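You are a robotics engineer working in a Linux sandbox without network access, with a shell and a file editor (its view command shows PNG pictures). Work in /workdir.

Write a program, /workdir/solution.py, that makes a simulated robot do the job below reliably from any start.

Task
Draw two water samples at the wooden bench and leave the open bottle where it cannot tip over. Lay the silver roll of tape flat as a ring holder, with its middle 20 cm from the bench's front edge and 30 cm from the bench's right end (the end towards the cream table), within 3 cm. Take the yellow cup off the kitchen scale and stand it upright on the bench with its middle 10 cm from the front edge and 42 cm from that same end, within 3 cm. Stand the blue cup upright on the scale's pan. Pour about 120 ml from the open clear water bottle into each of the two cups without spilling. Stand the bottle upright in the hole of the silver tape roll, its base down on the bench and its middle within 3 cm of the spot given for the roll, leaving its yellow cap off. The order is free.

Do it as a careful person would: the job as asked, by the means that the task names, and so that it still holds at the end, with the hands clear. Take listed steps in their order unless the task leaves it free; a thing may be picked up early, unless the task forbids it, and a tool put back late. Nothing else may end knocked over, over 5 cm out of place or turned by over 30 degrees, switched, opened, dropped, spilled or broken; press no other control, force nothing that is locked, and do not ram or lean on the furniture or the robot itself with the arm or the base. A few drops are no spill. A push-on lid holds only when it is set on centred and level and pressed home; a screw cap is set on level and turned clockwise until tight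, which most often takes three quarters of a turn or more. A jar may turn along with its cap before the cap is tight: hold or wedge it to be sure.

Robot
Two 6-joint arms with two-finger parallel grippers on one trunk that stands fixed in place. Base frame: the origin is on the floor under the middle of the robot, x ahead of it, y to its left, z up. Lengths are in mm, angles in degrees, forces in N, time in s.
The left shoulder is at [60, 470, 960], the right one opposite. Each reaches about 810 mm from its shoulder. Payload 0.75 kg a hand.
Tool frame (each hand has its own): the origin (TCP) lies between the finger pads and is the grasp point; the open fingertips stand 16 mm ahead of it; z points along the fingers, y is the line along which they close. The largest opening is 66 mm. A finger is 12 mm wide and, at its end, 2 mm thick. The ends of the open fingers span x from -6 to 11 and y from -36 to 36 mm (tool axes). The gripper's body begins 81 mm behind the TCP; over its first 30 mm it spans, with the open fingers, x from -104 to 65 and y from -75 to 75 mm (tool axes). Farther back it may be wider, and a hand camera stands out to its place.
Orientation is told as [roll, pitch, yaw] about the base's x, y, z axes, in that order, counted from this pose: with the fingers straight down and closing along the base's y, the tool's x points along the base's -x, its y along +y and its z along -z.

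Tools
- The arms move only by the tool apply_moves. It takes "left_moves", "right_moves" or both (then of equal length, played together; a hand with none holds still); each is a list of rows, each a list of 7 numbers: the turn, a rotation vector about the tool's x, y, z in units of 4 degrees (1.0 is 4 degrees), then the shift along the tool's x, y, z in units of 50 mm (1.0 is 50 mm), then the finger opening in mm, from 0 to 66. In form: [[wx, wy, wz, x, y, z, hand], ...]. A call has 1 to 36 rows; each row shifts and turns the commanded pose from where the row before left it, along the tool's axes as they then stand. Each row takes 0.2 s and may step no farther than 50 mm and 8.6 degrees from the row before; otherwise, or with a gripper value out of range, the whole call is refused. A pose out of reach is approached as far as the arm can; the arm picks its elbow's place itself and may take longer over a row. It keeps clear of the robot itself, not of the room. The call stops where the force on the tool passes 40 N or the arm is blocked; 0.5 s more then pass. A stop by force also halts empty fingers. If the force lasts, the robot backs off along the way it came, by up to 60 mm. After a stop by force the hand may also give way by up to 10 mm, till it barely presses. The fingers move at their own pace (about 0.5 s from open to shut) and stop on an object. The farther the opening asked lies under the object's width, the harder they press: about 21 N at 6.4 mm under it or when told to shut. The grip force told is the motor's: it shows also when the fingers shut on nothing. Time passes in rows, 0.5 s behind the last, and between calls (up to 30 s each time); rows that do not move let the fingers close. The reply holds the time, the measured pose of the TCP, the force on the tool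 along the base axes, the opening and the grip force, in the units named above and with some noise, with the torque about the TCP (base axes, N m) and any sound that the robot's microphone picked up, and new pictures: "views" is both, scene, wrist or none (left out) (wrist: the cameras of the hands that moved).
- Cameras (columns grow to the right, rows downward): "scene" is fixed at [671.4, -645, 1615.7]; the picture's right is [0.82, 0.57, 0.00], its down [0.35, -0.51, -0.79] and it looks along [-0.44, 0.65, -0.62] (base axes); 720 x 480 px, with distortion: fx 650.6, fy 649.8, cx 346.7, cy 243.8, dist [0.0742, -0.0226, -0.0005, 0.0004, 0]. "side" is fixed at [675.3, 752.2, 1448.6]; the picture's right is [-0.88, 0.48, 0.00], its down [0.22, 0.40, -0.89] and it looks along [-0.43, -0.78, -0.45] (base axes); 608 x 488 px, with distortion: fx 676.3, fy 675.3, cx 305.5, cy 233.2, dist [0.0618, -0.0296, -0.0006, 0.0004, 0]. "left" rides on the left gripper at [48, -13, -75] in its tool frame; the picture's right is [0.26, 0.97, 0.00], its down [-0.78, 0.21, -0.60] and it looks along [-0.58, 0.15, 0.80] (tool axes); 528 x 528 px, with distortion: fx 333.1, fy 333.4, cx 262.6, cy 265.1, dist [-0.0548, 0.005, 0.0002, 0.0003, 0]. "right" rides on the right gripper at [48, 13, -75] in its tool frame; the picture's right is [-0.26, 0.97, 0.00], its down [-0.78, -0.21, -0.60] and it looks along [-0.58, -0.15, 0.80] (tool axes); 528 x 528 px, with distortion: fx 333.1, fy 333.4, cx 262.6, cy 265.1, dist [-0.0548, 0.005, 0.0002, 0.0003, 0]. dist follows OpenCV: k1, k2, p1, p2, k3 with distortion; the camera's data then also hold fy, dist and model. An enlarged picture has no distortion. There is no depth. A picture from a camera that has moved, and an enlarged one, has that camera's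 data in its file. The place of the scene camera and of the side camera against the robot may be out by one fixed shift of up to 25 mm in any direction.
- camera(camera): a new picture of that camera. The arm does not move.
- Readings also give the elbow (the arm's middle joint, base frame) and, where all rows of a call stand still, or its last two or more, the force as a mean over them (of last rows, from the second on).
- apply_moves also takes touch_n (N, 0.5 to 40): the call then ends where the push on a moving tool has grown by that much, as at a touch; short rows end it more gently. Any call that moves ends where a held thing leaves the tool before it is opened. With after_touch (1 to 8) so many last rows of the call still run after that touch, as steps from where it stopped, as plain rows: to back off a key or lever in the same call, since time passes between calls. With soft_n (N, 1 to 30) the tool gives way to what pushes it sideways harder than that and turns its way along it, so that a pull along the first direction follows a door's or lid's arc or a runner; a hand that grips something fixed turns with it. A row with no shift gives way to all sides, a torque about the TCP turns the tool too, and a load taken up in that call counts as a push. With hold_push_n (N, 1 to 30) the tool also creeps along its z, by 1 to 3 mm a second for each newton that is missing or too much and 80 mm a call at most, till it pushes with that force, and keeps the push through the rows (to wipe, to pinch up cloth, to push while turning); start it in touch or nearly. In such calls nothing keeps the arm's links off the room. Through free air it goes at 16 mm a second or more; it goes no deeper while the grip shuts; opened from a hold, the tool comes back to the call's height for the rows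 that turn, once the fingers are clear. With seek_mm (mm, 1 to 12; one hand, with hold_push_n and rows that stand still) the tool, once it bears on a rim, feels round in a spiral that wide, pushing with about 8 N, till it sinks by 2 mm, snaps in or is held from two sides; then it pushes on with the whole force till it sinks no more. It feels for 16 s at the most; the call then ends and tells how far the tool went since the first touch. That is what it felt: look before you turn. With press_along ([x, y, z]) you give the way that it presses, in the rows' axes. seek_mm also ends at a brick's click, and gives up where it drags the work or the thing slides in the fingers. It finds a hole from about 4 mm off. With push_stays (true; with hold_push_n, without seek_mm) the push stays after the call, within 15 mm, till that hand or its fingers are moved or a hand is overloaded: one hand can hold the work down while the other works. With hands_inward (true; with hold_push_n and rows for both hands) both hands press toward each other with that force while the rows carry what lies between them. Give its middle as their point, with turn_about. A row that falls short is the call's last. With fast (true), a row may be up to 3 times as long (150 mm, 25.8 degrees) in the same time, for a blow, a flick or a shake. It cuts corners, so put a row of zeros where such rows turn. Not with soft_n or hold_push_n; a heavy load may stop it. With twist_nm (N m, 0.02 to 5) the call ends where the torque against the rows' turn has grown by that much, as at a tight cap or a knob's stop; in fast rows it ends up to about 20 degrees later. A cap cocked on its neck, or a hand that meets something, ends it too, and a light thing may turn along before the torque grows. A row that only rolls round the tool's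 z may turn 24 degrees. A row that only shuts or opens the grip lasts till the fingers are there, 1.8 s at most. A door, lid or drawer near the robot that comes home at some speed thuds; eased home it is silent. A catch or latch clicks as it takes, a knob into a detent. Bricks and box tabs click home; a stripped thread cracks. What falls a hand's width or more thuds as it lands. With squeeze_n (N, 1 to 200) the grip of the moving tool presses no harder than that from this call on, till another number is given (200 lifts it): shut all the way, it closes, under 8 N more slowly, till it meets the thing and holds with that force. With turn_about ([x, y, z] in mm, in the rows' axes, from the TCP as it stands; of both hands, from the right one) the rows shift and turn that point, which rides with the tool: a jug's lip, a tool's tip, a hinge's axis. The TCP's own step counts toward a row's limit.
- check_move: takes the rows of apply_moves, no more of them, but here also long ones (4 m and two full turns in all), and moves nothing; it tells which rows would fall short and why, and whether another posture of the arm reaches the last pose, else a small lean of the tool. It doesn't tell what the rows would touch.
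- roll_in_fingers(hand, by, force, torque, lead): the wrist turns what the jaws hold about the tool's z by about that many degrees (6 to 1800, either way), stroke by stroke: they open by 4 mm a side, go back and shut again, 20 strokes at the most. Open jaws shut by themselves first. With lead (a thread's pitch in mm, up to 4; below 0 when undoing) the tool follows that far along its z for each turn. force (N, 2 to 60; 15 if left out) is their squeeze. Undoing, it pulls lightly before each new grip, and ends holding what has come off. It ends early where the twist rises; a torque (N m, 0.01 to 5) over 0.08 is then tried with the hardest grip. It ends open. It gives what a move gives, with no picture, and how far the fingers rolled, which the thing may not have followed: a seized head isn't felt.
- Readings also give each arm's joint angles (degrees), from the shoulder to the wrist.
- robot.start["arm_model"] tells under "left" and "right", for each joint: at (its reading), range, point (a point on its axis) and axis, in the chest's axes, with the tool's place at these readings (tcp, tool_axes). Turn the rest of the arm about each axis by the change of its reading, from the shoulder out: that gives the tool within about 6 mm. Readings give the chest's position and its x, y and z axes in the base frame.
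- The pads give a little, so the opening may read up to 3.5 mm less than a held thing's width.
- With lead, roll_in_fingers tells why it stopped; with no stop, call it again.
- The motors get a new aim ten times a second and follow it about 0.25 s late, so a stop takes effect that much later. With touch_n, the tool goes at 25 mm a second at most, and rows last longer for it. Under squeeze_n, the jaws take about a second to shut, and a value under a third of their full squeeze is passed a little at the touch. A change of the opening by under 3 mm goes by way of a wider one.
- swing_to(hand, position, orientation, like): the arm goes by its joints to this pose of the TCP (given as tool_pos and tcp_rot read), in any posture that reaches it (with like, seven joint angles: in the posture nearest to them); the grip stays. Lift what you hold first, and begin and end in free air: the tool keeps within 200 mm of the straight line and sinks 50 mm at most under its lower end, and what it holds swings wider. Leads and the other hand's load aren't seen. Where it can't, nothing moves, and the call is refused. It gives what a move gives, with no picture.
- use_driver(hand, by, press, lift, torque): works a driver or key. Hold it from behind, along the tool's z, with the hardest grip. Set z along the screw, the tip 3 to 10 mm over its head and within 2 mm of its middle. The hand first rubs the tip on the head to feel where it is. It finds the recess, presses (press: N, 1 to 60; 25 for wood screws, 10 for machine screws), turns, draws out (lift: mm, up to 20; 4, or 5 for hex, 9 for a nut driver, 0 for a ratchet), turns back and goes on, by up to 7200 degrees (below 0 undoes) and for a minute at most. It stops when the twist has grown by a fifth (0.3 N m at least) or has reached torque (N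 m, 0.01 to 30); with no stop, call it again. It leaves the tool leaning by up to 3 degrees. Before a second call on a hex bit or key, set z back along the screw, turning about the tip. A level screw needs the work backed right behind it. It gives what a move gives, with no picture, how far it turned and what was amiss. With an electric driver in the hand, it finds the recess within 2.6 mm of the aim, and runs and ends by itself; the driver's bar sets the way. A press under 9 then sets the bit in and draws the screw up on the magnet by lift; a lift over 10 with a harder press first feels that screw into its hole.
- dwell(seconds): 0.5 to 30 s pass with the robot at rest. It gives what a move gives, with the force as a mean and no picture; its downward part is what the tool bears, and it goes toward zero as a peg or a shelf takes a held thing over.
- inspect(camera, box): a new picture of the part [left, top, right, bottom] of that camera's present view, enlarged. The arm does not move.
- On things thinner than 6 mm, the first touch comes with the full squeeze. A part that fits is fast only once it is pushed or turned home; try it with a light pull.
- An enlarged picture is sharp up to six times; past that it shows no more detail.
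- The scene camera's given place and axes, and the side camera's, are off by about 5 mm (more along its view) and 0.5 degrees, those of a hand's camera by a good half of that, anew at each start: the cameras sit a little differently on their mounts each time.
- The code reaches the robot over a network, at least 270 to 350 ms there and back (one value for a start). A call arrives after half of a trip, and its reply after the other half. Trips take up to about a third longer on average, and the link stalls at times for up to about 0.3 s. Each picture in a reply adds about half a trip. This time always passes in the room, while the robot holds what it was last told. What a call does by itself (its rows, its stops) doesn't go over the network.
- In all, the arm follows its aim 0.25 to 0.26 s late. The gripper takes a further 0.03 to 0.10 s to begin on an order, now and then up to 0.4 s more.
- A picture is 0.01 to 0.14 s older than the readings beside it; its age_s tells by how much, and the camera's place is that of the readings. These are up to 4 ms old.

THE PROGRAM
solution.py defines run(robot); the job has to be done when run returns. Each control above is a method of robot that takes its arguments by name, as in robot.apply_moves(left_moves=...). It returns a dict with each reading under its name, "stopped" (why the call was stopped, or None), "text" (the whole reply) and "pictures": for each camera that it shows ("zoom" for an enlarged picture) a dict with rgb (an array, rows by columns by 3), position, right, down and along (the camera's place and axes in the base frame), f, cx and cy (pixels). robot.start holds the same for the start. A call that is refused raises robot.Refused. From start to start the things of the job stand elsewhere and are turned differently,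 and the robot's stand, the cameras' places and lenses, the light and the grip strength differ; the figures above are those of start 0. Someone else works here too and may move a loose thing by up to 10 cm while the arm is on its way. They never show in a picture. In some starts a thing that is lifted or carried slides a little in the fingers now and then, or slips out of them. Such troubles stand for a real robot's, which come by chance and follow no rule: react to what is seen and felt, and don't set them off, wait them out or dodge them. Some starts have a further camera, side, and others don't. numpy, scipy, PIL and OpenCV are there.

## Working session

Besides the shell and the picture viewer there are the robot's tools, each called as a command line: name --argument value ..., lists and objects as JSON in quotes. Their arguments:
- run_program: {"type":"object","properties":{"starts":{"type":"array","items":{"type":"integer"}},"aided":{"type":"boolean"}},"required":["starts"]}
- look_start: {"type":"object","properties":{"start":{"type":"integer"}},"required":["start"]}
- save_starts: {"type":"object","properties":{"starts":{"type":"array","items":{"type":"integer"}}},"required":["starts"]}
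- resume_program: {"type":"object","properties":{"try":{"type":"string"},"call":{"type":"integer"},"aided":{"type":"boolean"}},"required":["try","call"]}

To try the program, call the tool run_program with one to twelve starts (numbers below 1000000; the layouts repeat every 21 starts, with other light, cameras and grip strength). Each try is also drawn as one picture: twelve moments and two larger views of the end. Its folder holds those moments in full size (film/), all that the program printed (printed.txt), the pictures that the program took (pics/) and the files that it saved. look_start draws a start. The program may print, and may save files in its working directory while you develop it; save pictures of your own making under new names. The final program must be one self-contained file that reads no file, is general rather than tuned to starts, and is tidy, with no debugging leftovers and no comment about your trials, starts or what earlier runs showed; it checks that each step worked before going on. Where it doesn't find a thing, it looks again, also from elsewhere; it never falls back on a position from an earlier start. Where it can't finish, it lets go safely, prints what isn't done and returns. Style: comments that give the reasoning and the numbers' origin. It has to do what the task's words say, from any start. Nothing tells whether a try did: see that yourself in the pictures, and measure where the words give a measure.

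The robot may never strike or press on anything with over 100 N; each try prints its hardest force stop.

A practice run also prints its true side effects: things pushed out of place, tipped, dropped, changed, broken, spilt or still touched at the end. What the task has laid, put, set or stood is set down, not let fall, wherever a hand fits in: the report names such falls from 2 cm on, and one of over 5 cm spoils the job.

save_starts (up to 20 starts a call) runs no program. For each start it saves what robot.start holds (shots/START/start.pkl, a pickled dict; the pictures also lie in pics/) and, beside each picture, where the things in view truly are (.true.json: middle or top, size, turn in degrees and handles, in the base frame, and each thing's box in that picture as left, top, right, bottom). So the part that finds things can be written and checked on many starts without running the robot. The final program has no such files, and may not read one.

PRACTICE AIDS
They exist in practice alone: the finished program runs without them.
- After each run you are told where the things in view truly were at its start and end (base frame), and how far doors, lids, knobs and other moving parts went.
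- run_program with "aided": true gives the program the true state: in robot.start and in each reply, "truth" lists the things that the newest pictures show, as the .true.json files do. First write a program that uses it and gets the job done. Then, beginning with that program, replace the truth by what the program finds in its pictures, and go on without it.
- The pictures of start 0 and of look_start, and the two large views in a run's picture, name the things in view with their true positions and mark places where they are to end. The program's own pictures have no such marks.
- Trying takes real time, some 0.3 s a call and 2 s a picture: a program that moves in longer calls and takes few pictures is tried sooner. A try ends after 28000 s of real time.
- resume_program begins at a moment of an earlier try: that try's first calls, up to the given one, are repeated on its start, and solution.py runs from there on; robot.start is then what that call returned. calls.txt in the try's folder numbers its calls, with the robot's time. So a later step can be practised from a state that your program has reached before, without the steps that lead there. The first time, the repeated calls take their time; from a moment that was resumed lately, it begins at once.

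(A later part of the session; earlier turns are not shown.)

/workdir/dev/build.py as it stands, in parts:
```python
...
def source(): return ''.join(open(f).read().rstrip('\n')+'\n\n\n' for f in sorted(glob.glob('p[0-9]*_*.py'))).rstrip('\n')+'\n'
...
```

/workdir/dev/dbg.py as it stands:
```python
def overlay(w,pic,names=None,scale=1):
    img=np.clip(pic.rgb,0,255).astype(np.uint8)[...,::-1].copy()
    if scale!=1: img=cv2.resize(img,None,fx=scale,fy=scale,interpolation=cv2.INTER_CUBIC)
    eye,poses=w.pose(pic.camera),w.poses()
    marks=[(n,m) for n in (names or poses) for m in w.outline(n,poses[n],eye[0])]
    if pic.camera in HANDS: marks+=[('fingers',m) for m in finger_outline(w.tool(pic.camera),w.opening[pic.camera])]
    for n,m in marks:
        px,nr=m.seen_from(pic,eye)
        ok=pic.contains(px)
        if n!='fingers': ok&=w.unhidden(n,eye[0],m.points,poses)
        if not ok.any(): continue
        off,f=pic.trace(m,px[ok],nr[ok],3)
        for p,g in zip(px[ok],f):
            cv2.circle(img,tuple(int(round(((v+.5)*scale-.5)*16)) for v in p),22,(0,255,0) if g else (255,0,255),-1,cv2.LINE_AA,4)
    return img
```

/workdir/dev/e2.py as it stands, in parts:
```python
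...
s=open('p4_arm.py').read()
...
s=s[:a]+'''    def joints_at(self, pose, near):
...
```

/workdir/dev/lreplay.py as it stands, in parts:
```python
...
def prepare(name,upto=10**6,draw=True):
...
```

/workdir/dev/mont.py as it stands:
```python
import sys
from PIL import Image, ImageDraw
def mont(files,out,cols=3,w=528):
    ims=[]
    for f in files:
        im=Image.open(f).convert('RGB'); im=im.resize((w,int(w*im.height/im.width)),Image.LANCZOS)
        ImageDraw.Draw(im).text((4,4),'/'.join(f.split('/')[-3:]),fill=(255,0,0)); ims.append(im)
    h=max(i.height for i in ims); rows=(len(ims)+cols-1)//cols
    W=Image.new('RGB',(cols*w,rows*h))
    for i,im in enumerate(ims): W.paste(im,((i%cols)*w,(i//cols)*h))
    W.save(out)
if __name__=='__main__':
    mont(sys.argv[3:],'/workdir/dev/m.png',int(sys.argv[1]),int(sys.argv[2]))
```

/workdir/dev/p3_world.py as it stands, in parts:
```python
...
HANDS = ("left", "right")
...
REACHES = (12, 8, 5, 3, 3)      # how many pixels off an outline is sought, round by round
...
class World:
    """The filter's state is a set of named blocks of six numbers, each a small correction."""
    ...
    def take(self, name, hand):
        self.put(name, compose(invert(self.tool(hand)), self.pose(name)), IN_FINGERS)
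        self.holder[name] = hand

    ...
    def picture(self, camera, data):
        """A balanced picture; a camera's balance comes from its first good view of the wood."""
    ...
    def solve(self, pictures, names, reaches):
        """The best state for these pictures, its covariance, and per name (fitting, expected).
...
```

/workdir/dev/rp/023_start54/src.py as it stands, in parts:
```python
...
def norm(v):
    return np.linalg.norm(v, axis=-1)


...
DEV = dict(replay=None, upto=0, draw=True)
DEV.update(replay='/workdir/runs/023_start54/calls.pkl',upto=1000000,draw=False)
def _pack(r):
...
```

```bash
cd /workdir/dev; awk '$1>=112 && $1<=146' ../runs/024_start408/log.txt | cut -c1-200; tail -3 ../runs/024_start408/log.txt | cut -c1-200
```

```text
112   262s   move left [ 461.  107. 1095.]y-53d58 err[-1.3 -0.4 -4. ] 0.5deg q[ 39  16  68   8  67 -13] F20
114   262s   check left [left] ta31/38,ye20/20,bo13/14,sc7/7  
114   262s   fit [left,scene] seen tape,blue,scale  
114   262s   search yellow 0.36 [449.7  65.5 918. ]
114   262s   fit [left,scene] seen yellow yellow=[450.3  66.5 918. ] 
115   267s   move left [ 479.   87. 1052.]y-53d58 err[-0.2 -1.  -1.3] 0.6deg q[ 40  21  68   8  61 -14] F5
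117   267s   check left [left] ta18/23,ye27/28,bo2/2,sc5/5  
117   267s   fit [left,scene] seen tape,blue,scale  
117   267s   search yellow 0.34 [450.2  64.  918. ]
117   267s   fit [left,scene] seen yellow yellow=[450.3  66.9 918. ] 
118   273s   grip left 36.0 -> 35.7
119   275s   move left [ 479.   87. 1010.]y-53d58 err[-1.5  0.8  0.8] 0.2deg q[ 39  22  75   9  54 -15] F5
120   277s   grip left 0 -> 4.8
120   277s   best_yaw -> -54.33
121   280s   move left [ 481.   88. 1026.]y-53d58 err[-1.9  2.2 -2.5] 0.8deg q[ 39  22  72   8  57 -14] F10
122   281s   move left [ 481.   88. 1026.]y-53d58 err[2.2 0.4 0.9] 0.7deg q[ 39  22  72   8  58 -14] F10
124   281s   fit [left] seen yellow yellow=[439.5  72.8 930.1] yellow@[ 64.3 -32.7  73.4] foot[439.5  72.8 930.1] lean9.7
124   281s   seat yellow 25 23 25 11 12 27 25 24 24 25 of 34 
124   281s   check left [left] sc6/6,be1/2  
124   281s   fit [left,scene] seen yellow,bottle,scale  yellow@[ 64.6 -32.9  73.1] foot[440.1  73.5 930.2] lean9.9
124   281s   check left [scene] ye9/21  
124   281s   route -> [[ 481.   89. 1043.]y-53d59,[ 429.   12. 1043.]y-54d54,[ 378.  -65. 1043.]y-54d50,[ 378.  -65. 1013.]y-54d50]
125   292s   move left [ 378.  -65. 1013.]y-54d50 err[-0.7 -0.5 -0.6] 0.2deg q[60 29 66 -6 47  2] F4
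127   292s   fit [left] seen yellow yellow=[350.4 -84.7 916.5] yellow@[ 63.3 -33.1  74.3] foot[350.4 -84.7 916.5] lean0.4
127   292s   seat yellow 23 18 22 8 10 23 24 25 24 24 of 33 
127   292s   check left [left] bo3/4,sc2/2  
127   292s   fit [left,scene] seen tape,yellow,blue,bottle,scale,bench  yellow@[ 63.  -33.1  74.8] foot[350.4 -85.1 915.6] lean0.4
127   292s   check left [scene] ye11/24  
127   292s >> lower yellow [349.7 -81.9 900. ]
128   298s   move left [ 377.  -64. 1001.]y-54d50 err[-0.   0.1 -0.5] 0.2deg q[60 29 68 -6 46  2] F5
129   300s   move left [377. -64. 996.]y-54d50 err[-0.4  0.2  0.4] 0.3deg q[60 30 68 -6 45  2] F6
129   300s >> release left
130   302s   grip left 36.0 -> 35.6
131   306s   move left [ 358.  -38. 1077.]y-55d50 err[-0.5  0.3 -0.1] 0.7deg q[61 22 66 -6 56  2] F17
132   308s   grip left 66.0 -> 65.6
134   308s   check left [left] ta20/29,ye22/23,bo40/43,sc5/5  
134   308s   fit [left,scene] seen tape,blue,bottle,scale,bench  
134   308s   search yellow 0.52 [357.9 -91.8 900. ]
134   308s   fit [left,scene] seen yellow yellow=[357.4 -90.5 900. ] 
134   308s >> put blue [scale,[18.00,0.00]]
134   308s >> release left
134   308s >> straddle blue [470.6  65.  918. ]
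134   308s   plan_pinch -> [1,66,-61.81]
135   315s   move left [ 318.   70. 1080.]y-72d66 err[-1.1 -0.1 -0.7] 0.9deg q[ 54   7  80   7  70 -14] F19
137   315s   check left [left] ta28/31,ye33/37,bl21/22,bo38/50,sc46/47,be6/6  
137   315s   fit [left,scene] seen tape,yellow,bottle,scale,bench  
137   315s   search blue 0.44 [292.1  37.4 900. ]
137   315s   fit [left,scene] seen blue blue=[292.1  37.7 900. ] 
138   321s   move left [ 324.   51. 1034.]y-72d66 err[-3.1 -0.5 -4.3] 0.9deg q[ 54  11  83   7  64 -15] F6
140   321s   check left [left] ta26/27,ye28/31,bl12/26,bo30/40,sc40/40,be4/4  
140   321s   fit [left,scene] seen tape,yellow,bottle,scale,bench  
140   321s   search blue 0.32 [304.7  -2.4 900. ]
140   321s   fit [left,scene] seen blue blue=[304.2  -0.8 900. ] 
140   321s MISHAP left the blue cup is not where it was
140   321s >> recover left
140   321s >> release left
140   321s >> put blue [scale,[18.00,0.00]]
140   321s >> release left
140   321s >> straddle blue [470.8  64.8 918. ]
140   321s   plan_pinch -> [1,66,-62.59]
141   327s   move left [ 331.   32. 1080.]y-73d66 err[ 1.1  1.  -2.5] 0.4deg q[ 55  15  69   7  74 -13] F20
143   327s   check left [left] ta26/34,ye28/28,bl24/24,bo35/45,sc34/34,be8/8  
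143   327s   fit [left,scene] seen tape,yellow,bottle,scale,bench  
143   327s   search blue 0.46 [304.3  -0.7 900. ]
143   327s   fit [left,scene] seen blue blue=[304.4  -1.3 900. ] 
144   333s   move left [ 337.   11. 1034.]y-73d66 err[-0.  -0.4  2. ] 0.2deg q[ 56  20  71   7  68 -13] F6
146   333s   check left [left] ta21/26,ye24/25,bl32/35,bo32/39,sc30/30,be4/4  
146   333s   fit [left,scene] seen tape,yellow,bottle,scale,bench  
146   333s   search blue 0.39 [304.5  -1.3 900. ]
146   333s   fit [left,scene] seen blue blue=[304.3  -1.  900. ] 
231   527s END cpu 135 tape[ 449.1 -205.4  900. ] yellow[357.1 -91.2 900. ] blue[472.2  63.6 918. ] bottle[ 443. -207.  900.] scale[452.4  64.5 900. ] bench[ 244.  -501.4  900. ]
231   527s left mount [-1.6  1.9  5.   0.4  0.1 -0.1] off [ 0.7  0.2 -0.5  0.3 -1.6  6.5] give [ 0.   0.1 -0.   0.  -0.1  0. ] base [-1.   1.4 -1.5  0.  -0.  -0. ]
231   527s right mount [-2.5  1.4  1.2  0.   0.3  0.2] off [-1.6 -0.1  0.3  2.2  1.4 -2.1] give [ 0.  -0.1  0.   0.5  1.1  0. ] base [ 1.5 -1.1  1.8  0.1  0.1 -0. ]
```

```bash
cd /workdir/dev; python3 mont.py 3 520 ../runs/024_start408/ov/12[3467]_*.jpg ../runs/024_start405/ov/000_left.jpg ../runs/024_start405/ov/062_left.jpg; head -24 ../runs/024_start405/log.txt | cut -c1-160
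```

```text
  0     0s   fit [left] seen fingers  
  0     0s   fit [right] seen fingers  
  1     0s   search yellow 0.66 [496.  39. 918.]
  1     0s   fit [scene] seen yellow yellow=[494.8  51.1 918. ] 
  1     0s   search scale 0.58 [495.8  49.1 900. ]
  1     0s   fit [scene] seen scale scale=[496.6  51.  900. ] 
  1     0s   search blue 0.49 [325.   9. 900.]
  1     0s   fit [scene] seen blue blue=[328.1   9.9 900. ] 
  1     0s   search tape 0.76 [ 370. -246.  900.]
  1     0s   fit [scene] seen tape tape=[ 369.2 -248.5  900. ] 
  1     0s   search bottle 0.42 [541. -99. 900.]
  1     0s   fit [scene] seen bottle bottle=[541.  -99.5 900. ] 
  2    13s   swing right [ 290. -215. 1190.]y50d88 err[ 0.6  1.9 -2.9] 0.5deg q[ 48   1  62   0 114  -2] F20
  3    13s   check right [right] ta54/72,ye46/48,bl26/26,bo52/64,sc47/50  
  3    13s   fit [right] seen tape,yellow,blue,bottle,scale  
  4    21s   swing left [ 255.  190. 1190.]y-55d88 err[ 0.8 -0.5 -2.9] 0.9deg q[ 56   1  62  -2 114   1] F23
  5    21s   check left [left] ta27/34,ye47/48,bl33/43,bo46/64,sc50/53  
  5    21s   fit [left] seen tape,yellow,blue,bottle,scale  
  6    26s   swing left [ 340.  270. 1190.]y-70d88 err[-0.4 -1.5 -0.2] 0.5deg q[ 34   1  62   5 114 -32] F20
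  7    26s   check left [left] ta58/72,ye45/48,bl25/26,bo49/64,sc51/54  
  7    26s   fit [left] seen tape,yellow,blue,bottle,scale  
  8    31s   swing right [ 330. -330. 1190.]y68d88 err[ 0.7 -0.5 -4.8] 1.0deg q[ 28  -5  69  -4 114 -40] F20
  9    31s   check right [right] ta48/72,ye46/48,bl21/21,bo47/64,sc48/52  
  9    31s   fit [right] seen tape,yellow,blue,bottle,scale  
```

View /workdir/dev/m.png

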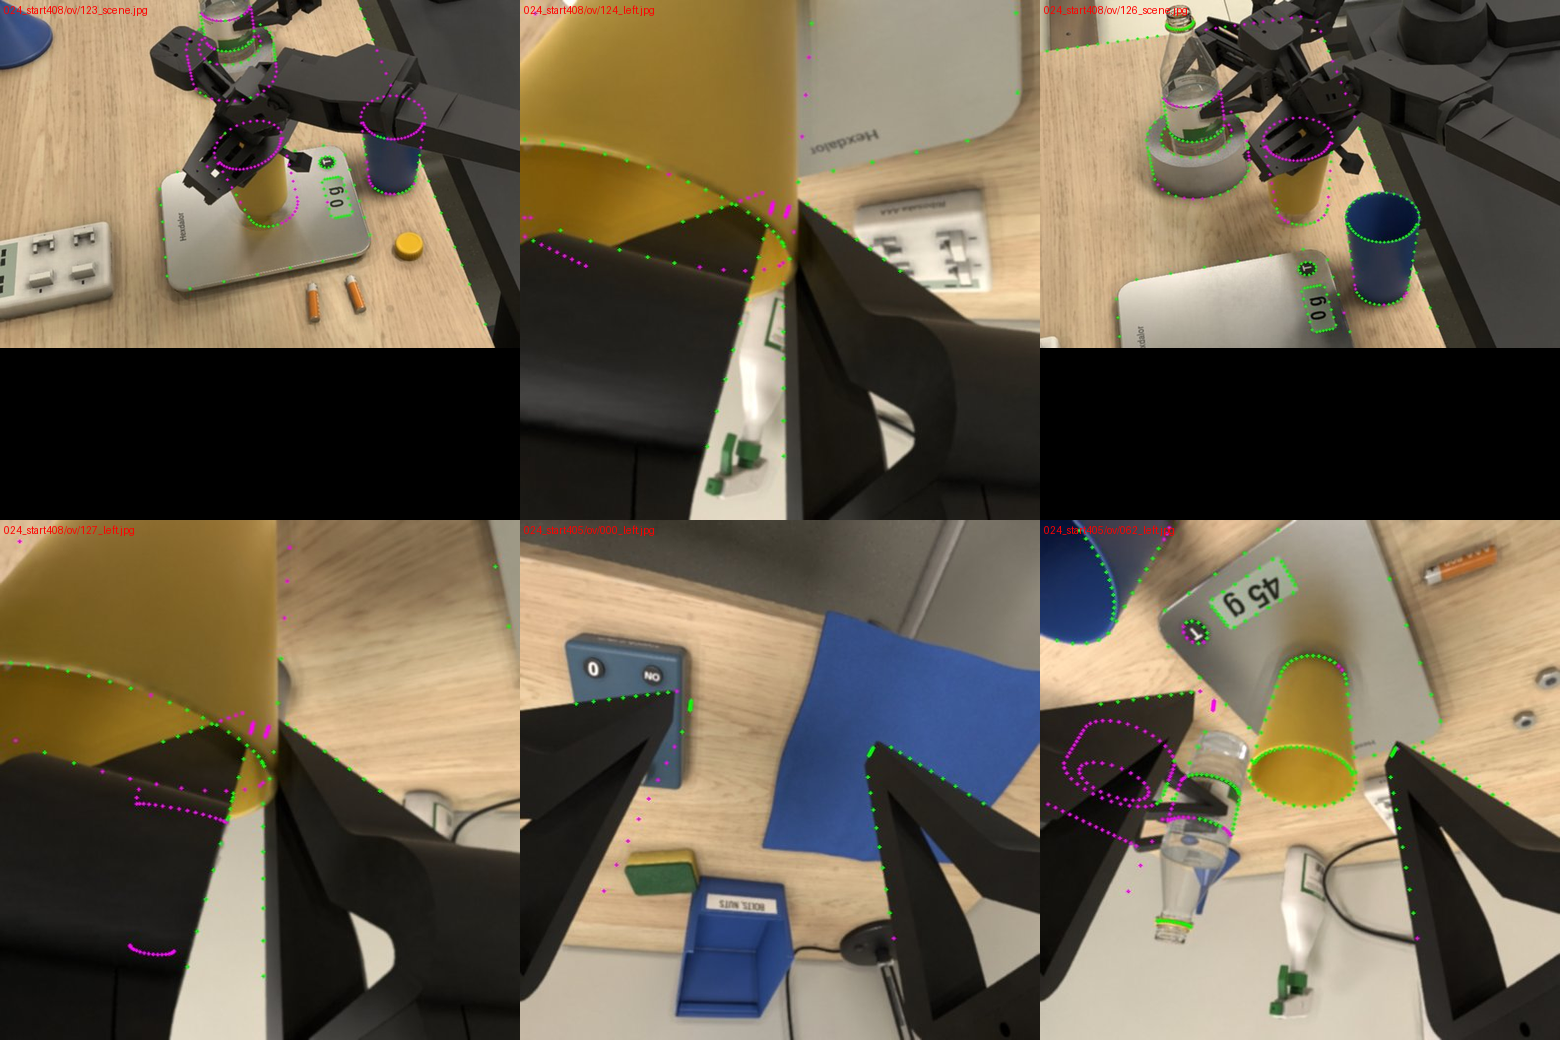

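```bash
cd /workdir/dev; cat snap.py; cat t_hold.py; for d in ../runs/0{16,18,20,23,24}_*; do echo "$(basename $d) $(grep -h ' mount ' $d/log.txt | sed -E 's/.*mount (\[[^]]*\]).*/\1/' | tr '\n' ' ') $(grep -hE 'fit \[left(,s[a-z,]*)\].*(yellow|blue)@' $d/log.txt | sed -E 's/.*(ye|bl)[a-z]*@.*lean([0-9.]*).*/\1\2/' | tr '\n' ' ')"; done
```

```text
"""snap(run, n): lenient replay of the present code up to the first pictures at or after call n; returns (g, job, pictures)"""
import lreplay
class Got(BaseException): pass
def snap(name,n):
    g,out=lreplay.prepare(name,n+8,False); E=g['Eyes']; f=E.take
    def take(self,*a,**k):
        p=f(self,*a,**k)
        if g['REC'].n>=n: g['PICS']=p; raise Got
        return p
    E.take=take
    try: g['run'](None,out)
    except Got: pass
    E.take=f
    return g,g['JOB'],g['PICS']
import sys,glob,pickle,build,os
exec(build.source()); np.set_printoptions(precision=1,suppress=True,linewidth=200)
if os.environ.get('PATCH'): exec(open(os.environ['PATCH']).read())
exec(open('dbg.py').read())
st=pickle.load(open('/workdir/shots/0/start.pkl','rb'))
for f in sorted(glob.glob('grab/*.pkl')):
    n,wv,ps=pickle.load(open(f,'rb')); w=World(st); vars(w).update(wv); pics=[]
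    for v in ps: p=Picture.__new__(Picture); vars(p).update(v,rgb=v['rgb'].astype('float32')); pics.append(p)
    pics=pics[:1]; a00=wv['anchor'][n]; base=w.local(n); out=[f[9:-4],n[:2]]; keep=copy.deepcopy((w.state,w.cov)); ref=None
    for dz in (0,-5,-11,-17):
        w.state,w.cov=copy.deepcopy(keep); a0=a00
        w.anchor=dict(w.anchor); w.anchor[n]=shifted(a0,-dz*w.tool('left')[1][2]); how='n'   # believe it higher than it is
        w.let_slide(n,pics)
        if n not in w.fit(pics,[n])[0]:
            w.loosen(n,3*IN_FINGERS); how='w'
            if n not in w.fit(pics,[n],(30,20,12,8,5,3,3))[0]: how='FAIL'
        t=w.solve(pics,[n],(3,))[2].get(n,(0,0)); z=w.pose(n)[0]; ref=z if ref is None else ref
        out+=[f'| {how} {t[0]:.0f}/{t[1]:.0f} l{lean(w.pose(n)[1]):.0f}', f'{z[2]:.0f}' if dz==0 else f'{z[2]-ref[2]:+.0f}']
        if dz==0: cv2.imwrite('/tmp/h_'+f[9:-4]+'.jpg',overlay(w,pics[0],[n]))
    print(*out)
016_start11 [ 2.1 -0.9 -1.  -0.2  0.3  0. ] [ 0.8 -0.4  1.8 -0.4  0.7 -0.2]  ye2.3 ye0.7 bl5.1 bl0.6 
016_start12 [ 0.9  0.2 -1.1  0.2  0.  -0. ] [ 1.7 -1.7 -2.6  0.1  0.2  0.1]  ye0.7 ye0.9 bl3.6 bl0.9 
016_start13 [-1.  -2.1  2.6 -0.4 -0.3 -0. ] [ 1.3  1.6 -1.6  0.   0.2 -0.2]  ye0.4 ye1.7 ye1.3 bl5.0 bl3.0 
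016_start14 [-0.   1.2  2.1  0.1  0.  -0.3] [-2.3 -0.2  0.2 -0.1  0.1  0.2]  ye2.3 ye1.4 bl2.5 bl1.1 
016_start15 [-0.9 -0.8  2.1 -0.1  0.3 -0. ] [ 0.3 -1.6 -0.4 -0.1  0.1  0.1]  ye0.8 ye0.4 bl4.2 bl1.4 
016_start16 [-3.4 -0.7  4.8 -0.1  0.  -0.1] [-5.9 -0.4  1.2 -0.1  0.2  0.4]  ye0.2 ye0.8 bl0.5 bl0.7 
016_start17 [-1.2  1.2  2.6  0.1  0.2  0. ] [-3.4 -4.7  0.5 -0.   0.4  0.1]  ye2.6 ye0.9 bl1.4 bl0.7 
016_start18 [-1.9  2.2  3.8 -0.2 -0.   0.1] [-1.1  4.2  1.7 -0.1  0.5 -0.4]  ye0.8 ye1.0 bl2.5 bl0.9 
016_start31 [ 2.8 -1.9 -6.4 -0.1  0.1 -0.2] [ 0.2  3.2  0.4  0.1  0.6 -0.2]  ye0.8 ye0.5 bl5.0 bl0.8 
018_start40 [ 0.2  0.3  0.3 -0.3  0.  -0.1] [-2.9 -1.6  1.8 -0.2  0.4 -0.1]  ye2.0 ye1.0 bl0.2 bl0.5 bl0.5 bl0.1 
018_start41 [ 2.  -0.4  1.1 -0.   0.1 -0.2] [ 3.8 -0.4  1.7 -0.   0.5  0.2]  ye2.3 ye1.5 bl0.8 bl1.6 
018_start42 [-0.3  1.8 -0.9 -0.1  0.1 -0.1] [-1.4  0.7  3.1 -0.   0.5  0.2]  ye0.9 ye0.6 bl4.5 bl8.1 
018_start43 [-3.3  0.6  4.4  0.3  0.  -0.2] [0.7 0.4 1.2 0.  0.1 0.1]  ye1.1 ye0.6 
018_start44 [-2.3 -0.4 -1.7 -0.1 -0.1 -0.2] [-2.7 -3.  -2.2 -0.1  1.  -0.1]  ye4.2 ye0.4 bl1.0 bl4.0 
018_start45 [-5.1  0.7  3.  -0.3  0.3 -0.2] [ 1.7  0.2 -3.5  0.1  0.5  0.1]  ye2.4 ye0.4 bl0.9 bl0.6 
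018_start46 [-2.3  3.5  1.4 -0.4  0.  -0.2] [ 1.2  0.7 -1.8  0.4  0.2  0.1]  ye2.7 ye2.3 bl0.6 bl0.3 
018_start47 [ 1.6  1.9 -1.2 -0.1 -0.  -0.2] [ 2.7 -0.9 -2.   0.1  0.5 -0.1]  ye0.9 ye1.1 bl3.1 bl3.1 
018_start48 [ 2.  -5.8 -7.5  0.5 -0.2 -0.6] [-3.2  0.8  0.6  0.1  0.4 -0.2]  ye0.4 ye0.6 bl1.7 bl0.5 
018_start49 [ 8.6 -0.9 -2.7 -0.2 -0.1 -0.3] [ 1.1 -0.3 -0.7 -0.   0.6  0.2]  ye1.1 ye0.5 bl1.2 bl0.3 
018_start50 [ 1.1 -3.  -4.2 -0.2  0.   0.2] [-4.5 -1.7  0.9  0.1  0.4  0.1]  ye0.8 ye1.6 bl0.7 bl1.0 
018_start52 [ 0.2  1.5  4.2 -0.   0.1  0. ] [ 1.   1.9 -4.4 -0.2  0.1 -0.1]  ye1.2 ye0.6 bl3.6 bl5.0 
020_start53 [-1.9  2.7  1.2  0.2 -0.  -0.2] [ 1.1 -0.6 -3.1 -0.3  0.2  0. ]  ye2.4 ye0.2 bl2.4 bl3.9 
020_start54 [-0.1 -2.3  1.3  0.1  0.2  0.1] [ 2.7  1.6 -2.  -0.1  0.2  0.1]  
020_start55 [-1.2  2.5  0.  -0.3  0.  -0. ] [ 4.3 -0.4 -5.1  0.3  0.2  0.2]  ye1.2 ye0.4 bl4.5 bl0.8 
020_start56 [-3.4  1.6  3.4 -0.  -0.1  0. ] [-2.1 -0.6  3.8 -0.1  0.1 -0.1]  ye5.2 ye2.7 bl3.9 bl3.9 
020_start57 [-0.5 -2.3  1.  -0.1  0.1  0.1] [ 1.3 -1.8 -4.3 -0.2  0.2 -0. ]  ye0.6 ye1.0 bl4.4 bl1.0 
020_start58 [-3.  -0.3  4.2  0.3  0.2 -0.1] [ 1.9  1.8 -4.3 -0.2  0.5  0.4]  ye1.9 ye1.1 bl0.6 bl5.5 
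020_start59 [ 2.1 -4.6 -1.1 -0.4 -0.2  0.1] [-0.8 -4.   2.2 -0.   0.3  0.1]  ye2.3 ye0.8 bl2.4 bl1.0 
020_start60 [ 1.8 -0.5  1.5  0.  -0.1 -0.2] [-0.7  3.3  1.  -0.1  0.1 -0.1]  ye2.3 ye0.5 bl1.3 bl1.0 
020_start61 [-2.6  4.4  4.6  0.   0.2 -0.2] [ 0.1  0.6  1.2 -0.3  0.6  0.4]  ye1.0 ye0.6 bl2.9 bl4.6 
020_start62 [ 1.  -3.7 -1.1  0.1  0.3 -0.3] [-5.  -0.8 -1.3 -0.2  0.3  0.1]  ye0.6 ye1.1 bl0.7 bl1.0 
020_start66 [-2.4  2.   0.5  0.1 -0.1 -0.2] [-3.3  1.9  2.5  0.1 -0.1 -0. ]  
020_start73 [ 1.1 -2.2 -1.5 -0.1  0.4 -0.3] [-2.1 -0.5 -6.5  0.   0.3  0.2]  ye1.1 ye0.7 bl4.9 bl1.1 
023_start54 [ 0.1 -2.5  1.5 -0.  -0.1  0. ] [ 2.4  1.5 -2.2 -0.1  0.4  0. ]  ye2.4 ye1.2 bl2.7 bl0.8 
023_start55 [-1.1  2.5  0.  -0.2 -0.1 -0. ] [ 4.9 -0.9 -5.7 -0.  -0.  -0. ]  ye4.0 ye1.2 bl2.7 bl3.2 
023_start66 [-2.2  2.1  0.5  0.1 -0.2 -0.1] [-3.3  1.9  2.5  0.1 -0.1 -0. ]  ye2.7 ye0.7 bl0.4 bl3.8 
024_start400 [ 0.1  1.1 -0.3  0.1  0.3 -0.1] [-0.1  0.8 -3.4  0.   0.2 -0.2]  ye0.4 ye0.2 bl3.3 bl0.8 
024_start401 [ 1.4 -1.7 -0.2  0.4 -0.1 -0.3] [-2.5  0.1  2.7 -0.1  0.2  0.1]  ye2.7 ye0.6 bl0.6 bl0.6 
024_start402 [-0.3  1.2  1.7 -0.1 -0.3 -0.2] [ 0.9 -2.2 -0.9  0.3 -0.  -0.1]  ye3.3 ye2.7 bl0.6 bl0.4 
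024_start403 [ 0.5 -6.4 -6.2  0.1  0.1 -1.4] [ 5.3 -3.9 -3.  -0.1  0.3 -0.1]  ye0.9 ye1.2 bl3.6 bl0.8 
024_start404 [-3.5  1.1  2.6  0.1 -0.1 -0.1] [ 0.4  1.4 -2.2 -0.1  0.2 -0.2]  ye0.7 ye5.4 bl5.7 bl0.5 
024_start405 [  6.5  -3.9 -11.1   0.2   0.1  -1. ] [ 4.5  0.9 -5.3 -0.3  0.5 -0. ]  ye0.9 ye0.4 bl1.6 bl1.4 
024_start406 [-4.5  1.8  9.2 -0.2  0.1  0.1] [ 1.5  0.2  1.1  0.1  0.4 -0.1]  ye3.8 ye0.3 bl3.6 bl1.6 
024_start407 [-2.4 -1.5  0.4 -0.   0.2 -0.1] [ 0.8 -3.4  2.  -0.   0.4  0. ]  ye1.8 ye1.0 bl0.5 bl0.7 
024_start408 [-1.6  1.9  5.   0.4  0.1 -0.1] [-2.5  1.4  1.2  0.   0.3  0.2]  ye9.9 ye0.4 bl0.7 bl1.1 
024_start409 [-0.5 -0.9  0.5 -0.2 -0.2 -0.2] [ 2.4  3.   0.3 -0.   0.2  0.1]  ye0.6 ye0.9 bl4.9 bl1.0 
024_start410 [ 0.3 -1.1 -0.6 -0.2 -0.3  0.2] [ 2.8  1.1 -5.2 -0.2  0.6 -0. ]  ye3.6 ye1.6 bl2.9 bl0.7 
024_start411 [ 0.6  1.1 -2.4 -0.1  0.  -0.3] [-0.4 -0.1  1.5  0.2 -0.   0.3]  ye0.8 ye0.8 bl2.0 bl0.8 
```

```bash
cd /workdir/dev; export OMP_NUM_THREADS=1 OPENBLAS_NUM_THREADS=1; cat > t_fing.py <<'EOF'
import sys,glob,pickle,build,os
src=build.source()
for x in filter(None,os.environ.get('SUB','').split(';;')):
    a,b=x.split('=>'); assert a in src,a; src=src.replace(a,b)
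exec(src); np.set_printoptions(precision=1,suppress=True,linewidth=220,sign=' ',floatmode='fixed'); exec(open('dbg.py').read())
def unpack(r):
    r=dict(r); r['pictures']={c:dict(d,rgb=cv2.imdecode(np.frombuffer(d['rgb'],np.uint8),1)) for c,d in r['pictures'].items()}; return r
def load(p,n):
    f=open(p,'rb'); return [pickle.load(f) for _ in range(n)]
for d in [d for p in sys.argv[1:] for d in sorted(glob.glob('/workdir/runs/'+p))]:
    L=load(d+'/calls.pkl',12); st=unpack(L[0][2])
    for h in HANDS:
        w=World(st); P=[w.picture(h,st['pictures'][h])]
        for n,kw,r in L[1:]:
            if n=='camera' and kw['camera']==h and len(P)<3:
                keep=w.read[h]; P.append(w.picture(h,unpack(r)['pictures'][h])); w.read[h]=keep
        M=copy.copy(P[0]); M.rgb=np.max([p.rgb for p in P],0); M.maps={}
        out=[]
        for p in P+[M]:
            w=World(st); s,c,t=w.solve([p],['fingers'],REACHES); out.append((s[w.slot[h]][:3],t['fingers']))
        w.state=s; cv2.imwrite(f'/tmp/f_{d.split("start")[1]}_{h}.jpg',overlay(w,M))
        dev=[norm(o[0]-out[-1][0]) for o in out[:-1]]
        print(d.split('/')[-1],h[0],out[-1][0],' '.join(f'{t[0]:.0f}/{t[1]:.0f}' for _,t in out),'dev',np.array(dev),'sd',np.sqrt(np.diag(c)[w.slot[h]])[:3], '<<<' if max(dev)>1.5 else '')
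EOF
python3 t_fing.py "023_*" "024_*"
```

```text
023_start54 l [-0.0 -2.3  1.4] 52/52 45/45 47/49 54/54 dev [ 0.0  0.1  0.2] sd [ 0.3  0.4  0.3] 
023_start54 r [ 2.6  1.3 -2.1] 52/53 53/54 49/49 54/54 dev [ 0.1  0.0  0.1] sd [ 0.3  0.4  0.4] 
023_start55 l [-1.4  2.7 -0.0] 48/48 45/45 45/45 53/53 dev [ 0.1  0.1  0.1] sd [ 0.3  0.4  0.4] 
023_start55 r [ 4.5 -1.0 -5.5] 45/45 51/52 47/48 54/54 dev [ 0.2  0.0  0.3] sd [ 0.4  0.6  0.5] 
023_start66 l [-2.6  2.0  0.6] 52/52 45/45 45/45 53/53 dev [ 0.2  0.1  0.1] sd [ 0.2  0.4  0.4] 
023_start66 r [-3.4  1.6  2.4] 43/43 45/46 37/48 52/52 dev [ 0.1  0.1  3.4] sd [ 0.3  0.4  0.4] <<<
024_start400 l [ 0.1  1.2 -0.4] 52/52 22/45 44/45 53/53 dev [  0.0  12.9   0.1] sd [ 0.2  0.4  0.3] <<<
024_start400 r [-0.1  0.9 -3.0] 54/54 47/48 44/44 54/54 dev [ 0.1  0.0  0.1] sd [ 0.3  0.4  0.3] 
024_start401 l [ 1.2 -1.7 -0.4] 50/50 43/47 47/48 53/53 dev [ 0.0  0.5  0.3] sd [ 0.2  0.4  0.3] 
024_start401 r [-2.3  0.0  2.5] 41/41 44/45 45/45 52/52 dev [ 0.2  0.1  0.1] sd [ 0.3  0.4  0.3] 
024_start402 l [-0.7  1.4  1.7] 49/50 45/45 45/45 53/53 dev [ 0.3  0.2  0.2] sd [ 0.3  0.4  0.3] 
024_start402 r [ 0.8 -2.2 -0.5] 42/42 43/45 44/46 53/53 dev [ 0.2  0.1  0.3] sd [ 0.3  0.4  0.3] 
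024_start403 l [-1.2 -0.9  0.6] 39/52 47/47 46/48 53/53 dev [ 9.5  0.1  0.2] sd [ 0.2  0.4  0.3] <<<
024_start403 r [ 5.4 -3.3 -3.1] 41/42 52/52 49/49 53/53 dev [ 0.1  0.1  0.1] sd [ 0.4  0.5  0.5] 
024_start404 l [-3.6  1.0  2.5] 51/52 38/45 34/45 50/53 dev [ 0.2  1.7  4.6] sd [ 0.3  0.4  0.4] <<<
024_start404 r [ 0.8  1.6 -2.1] 54/54 45/46 43/45 54/54 dev [ 0.0  0.1  0.4] sd [ 0.3  0.4  0.3] 
024_start405 l [ 4.3  1.2 -3.7] 43/52 45/45 44/44 54/54 dev [ 9.2  0.1  0.2] sd [ 0.3  0.5  0.4] <<<
024_start405 r [ 4.8  1.7 -5.7] 41/41 46/46 45/45 54/54 dev [ 0.2  0.1  0.2] sd [ 0.4  0.6  0.5] 
024_start406 l [-4.6  2.1  9.0] 49/50 27/45 35/44 48/51 dev [  0.1  16.3   5.2] sd [ 0.6  0.7  0.4] <<<
024_start406 r [ 2.0  0.3  1.2] 52/53 47/49 45/45 53/53 dev [ 0.0  0.1  0.1] sd [ 0.2  0.4  0.3] 
024_start407 l [-2.4 -1.4  0.4] 47/47 45/45 44/48 54/54 dev [ 0.1  0.4  0.3] sd [ 0.2  0.4  0.4] 
024_start407 r [ 1.2 -3.3  2.1] 53/53 50/50 46/47 53/53 dev [ 0.0  0.0  0.1] sd [ 0.3  0.4  0.4] 
024_start408 l [-1.9  1.6  5.1] 50/50 45/46 46/48 52/52 dev [ 0.0  0.3  0.1] sd [ 0.4  0.5  0.3] 
024_start408 r [-2.3  1.2  1.3] 44/44 48/48 46/47 53/53 dev [ 0.1  0.1  0.2] sd [ 0.2  0.4  0.4] 
024_start409 l [-0.6 -0.4  0.2] 51/51 33/45 43/45 53/53 dev [ 0.1  8.4  0.4] sd [ 0.2  0.4  0.3] <<<
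024_start409 r [ 2.4  2.8  0.6] 54/54 50/50 43/44 54/54 dev [ 0.0  0.0  0.2] sd [ 0.3  0.4  0.4] 
024_start410 l [ 0.0 -1.2 -0.5] 53/53 32/45 43/43 54/54 dev [  0.1  12.2   0.1] sd [ 0.2  0.4  0.3] <<<
024_start410 r [ 3.0  1.7 -4.9] 45/45 45/45 44/44 54/54 dev [ 0.0  0.1  0.1] sd [ 0.4  0.5  0.4] 
024_start411 l [ 0.6  1.3 -2.6] 53/53 45/45 29/48 54/54 dev [ 0.0  0.2  4.5] sd [ 0.3  0.4  0.3] <<<
024_start411 r [-0.2 -0.4  1.5] 51/51 51/52 45/47 53/53 dev [ 0.0  0.1  0.1] sd [ 0.2  0.4  0.3] 
```

```bash
cd /workdir/dev; export OMP_NUM_THREADS=1 OPENBLAS_NUM_THREADS=1; cat lreplay.py; cat > grab2.py <<'EOF'
"""grab2.py PATTERN...: save the world and the pictures at every check_hold of a cup (recorded sources)"""
import sys,glob,os,pickle,io,contextlib,copy,lreplay,numpy as np
from multiprocessing import Pool
def one(name):
    with contextlib.redirect_stdout(io.StringIO()):
        g,out=lreplay.prepare(name,10**6,False); W,E,H=g['World'],g['Eyes'],g['Handler']; take=E.take; last={}
        def t(self,*a,**k): last['p']=take(self,*a,**k); return last['p']
        E.take=t; ls=W.let_slide
        def l(w,n,pic):
            if n in('yellow','blue','tape'):
                ps=[dict({k:v for k,v in vars(p).items()},maps={},rgb=p.rgb.astype('float16')) for p in last['p']]
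                pickle.dump((n,{k:copy.deepcopy(v) for k,v in vars(w).items() if k!='linkage'},ps),open(f'grab2/{name}_{g["REC"].n:03d}.pkl','wb'))
            return ls(w,n,pic)
        W.let_slide=l
        g['run'](None,out)
    return name
if __name__=='__main__':
    os.makedirs('grab2',exist_ok=True)
    ds=[d.split('/')[-1] for p in sys.argv[1:] for d in sorted(glob.glob('/workdir/runs/'+p))]
    with Pool(2,maxtasksperchild=1) as p:
        for l in p.imap(one,ds): pass
EOF
df -h /workdir | tail -1; time python3 grab2.py "024_start40[0-8]" "023_start55"; ls grab2 | wc -l
```

```text
#!/usr/bin/env python3
"""lreplay.py RUN [UPTO]: lenient replay of the present code (moves are matched by where they end) -> dev/rp/RUN/ ; env SUB='a=>b;;c=>d'"""
import sys,os,build,shutil,copy,numpy as np
M=('apply_moves','swing_to'); hand=lambda kw:kw.get('hand') or list(kw)[0][:-6]
def prepare(name,upto=10**6,draw=True):
    s=build.dev(f"DEV.update(replay='/workdir/runs/{name}/calls.pkl',upto={upto},draw={draw})")
    for x in filter(None,os.environ.get('SUB','').split(';;')):
        a,b=x.split('=>'); assert a in s,a; s=s.replace(a,b)
    out=f'/workdir/dev/rp/{name}'; shutil.rmtree(out,True); os.makedirs(out); open(out+'/src.py','w').write(s)
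    g={}; exec(compile(s,out+'/src.py','exec'),g)
    R,A=g['Rec'],g['Arm']; ga=R.__getattr__
    def upto_(n):
        r=g['REC']
        while r.n<n:
            r.n+=1; o=r.old[r.n][2]
            if not isinstance(o,str): g['JOB'].world.note(o); r.t=o['time_s']
    def ahead():
        r=g['REC']; i=r.n+1
        while i<len(r.old) and r.old[i][0] in M: yield i,r.old[i]; i+=1
    def opening(kw): return None if 'hand' in kw else list(kw.values())[0][-1][6]
    def goto(a,pose):
        w=a.world; keep=w.joints[a.hand],w.read[a.hand]
        d=lambda:g['norm'](a.pose()[0]-pose[0])+2*g['norm'](g['turn_between'](a.pose()[1],pose[1]))
        opts=[(d()+1,g['REC'].n)]
        for i,(n,kw,r) in ahead():
            if isinstance(r,str) or hand(kw)!=a.hand: continue
            if opening(kw) not in (None,a.opening): break
            w.joints[a.hand]=np.array(r[a.hand+'_joint angles'])[[0,1,3,4,5,6]]; w.read[a.hand]=g['read_pose'](r,a.hand); opts.append((d(),i))
        w.joints[a.hand],w.read[a.hand]=keep; upto_(min(opts)[1])
    def grip(a,o):
        a.opening=float(o)
        for i,(n,kw,r) in ahead():
            if hand(kw)==a.hand and opening(kw)==o: upto_(i); break
        g['say']('  grip',a.hand,o,a.world.opening[a.hand],a.pose()[0])
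    def roll(a,by,speed):
        for i,(n,kw,r) in ahead():
            if hand(kw)==a.hand: upto_(i)
    A.move=lambda a,*p,**k:goto(a,p[-1]); A.swing=A.travel=goto; A.settle=lambda a,p,*r:goto(a,p); A.grip=grip; A.roll=roll
    def lenient(self,name):
        def c(**kw):
            upto_(max([i for i,_ in ahead()]+[self.n])); return ga(self,name)(**kw)
        return c
    R.__getattr__=lenient
    return g,out
def replay(name,upto=10**6,draw=True):
    g,out=prepare(name,upto,draw); g['run'](None,out); return g
if __name__=='__main__': replay(sys.argv[1],int(sys.argv[2]) if len(sys.argv)>2 else 10**6)
/dev/vda        252G  9.3G   72G  12% /
60
real	9m39.219s
user	17m54.605s
sys	0m9.065s
```

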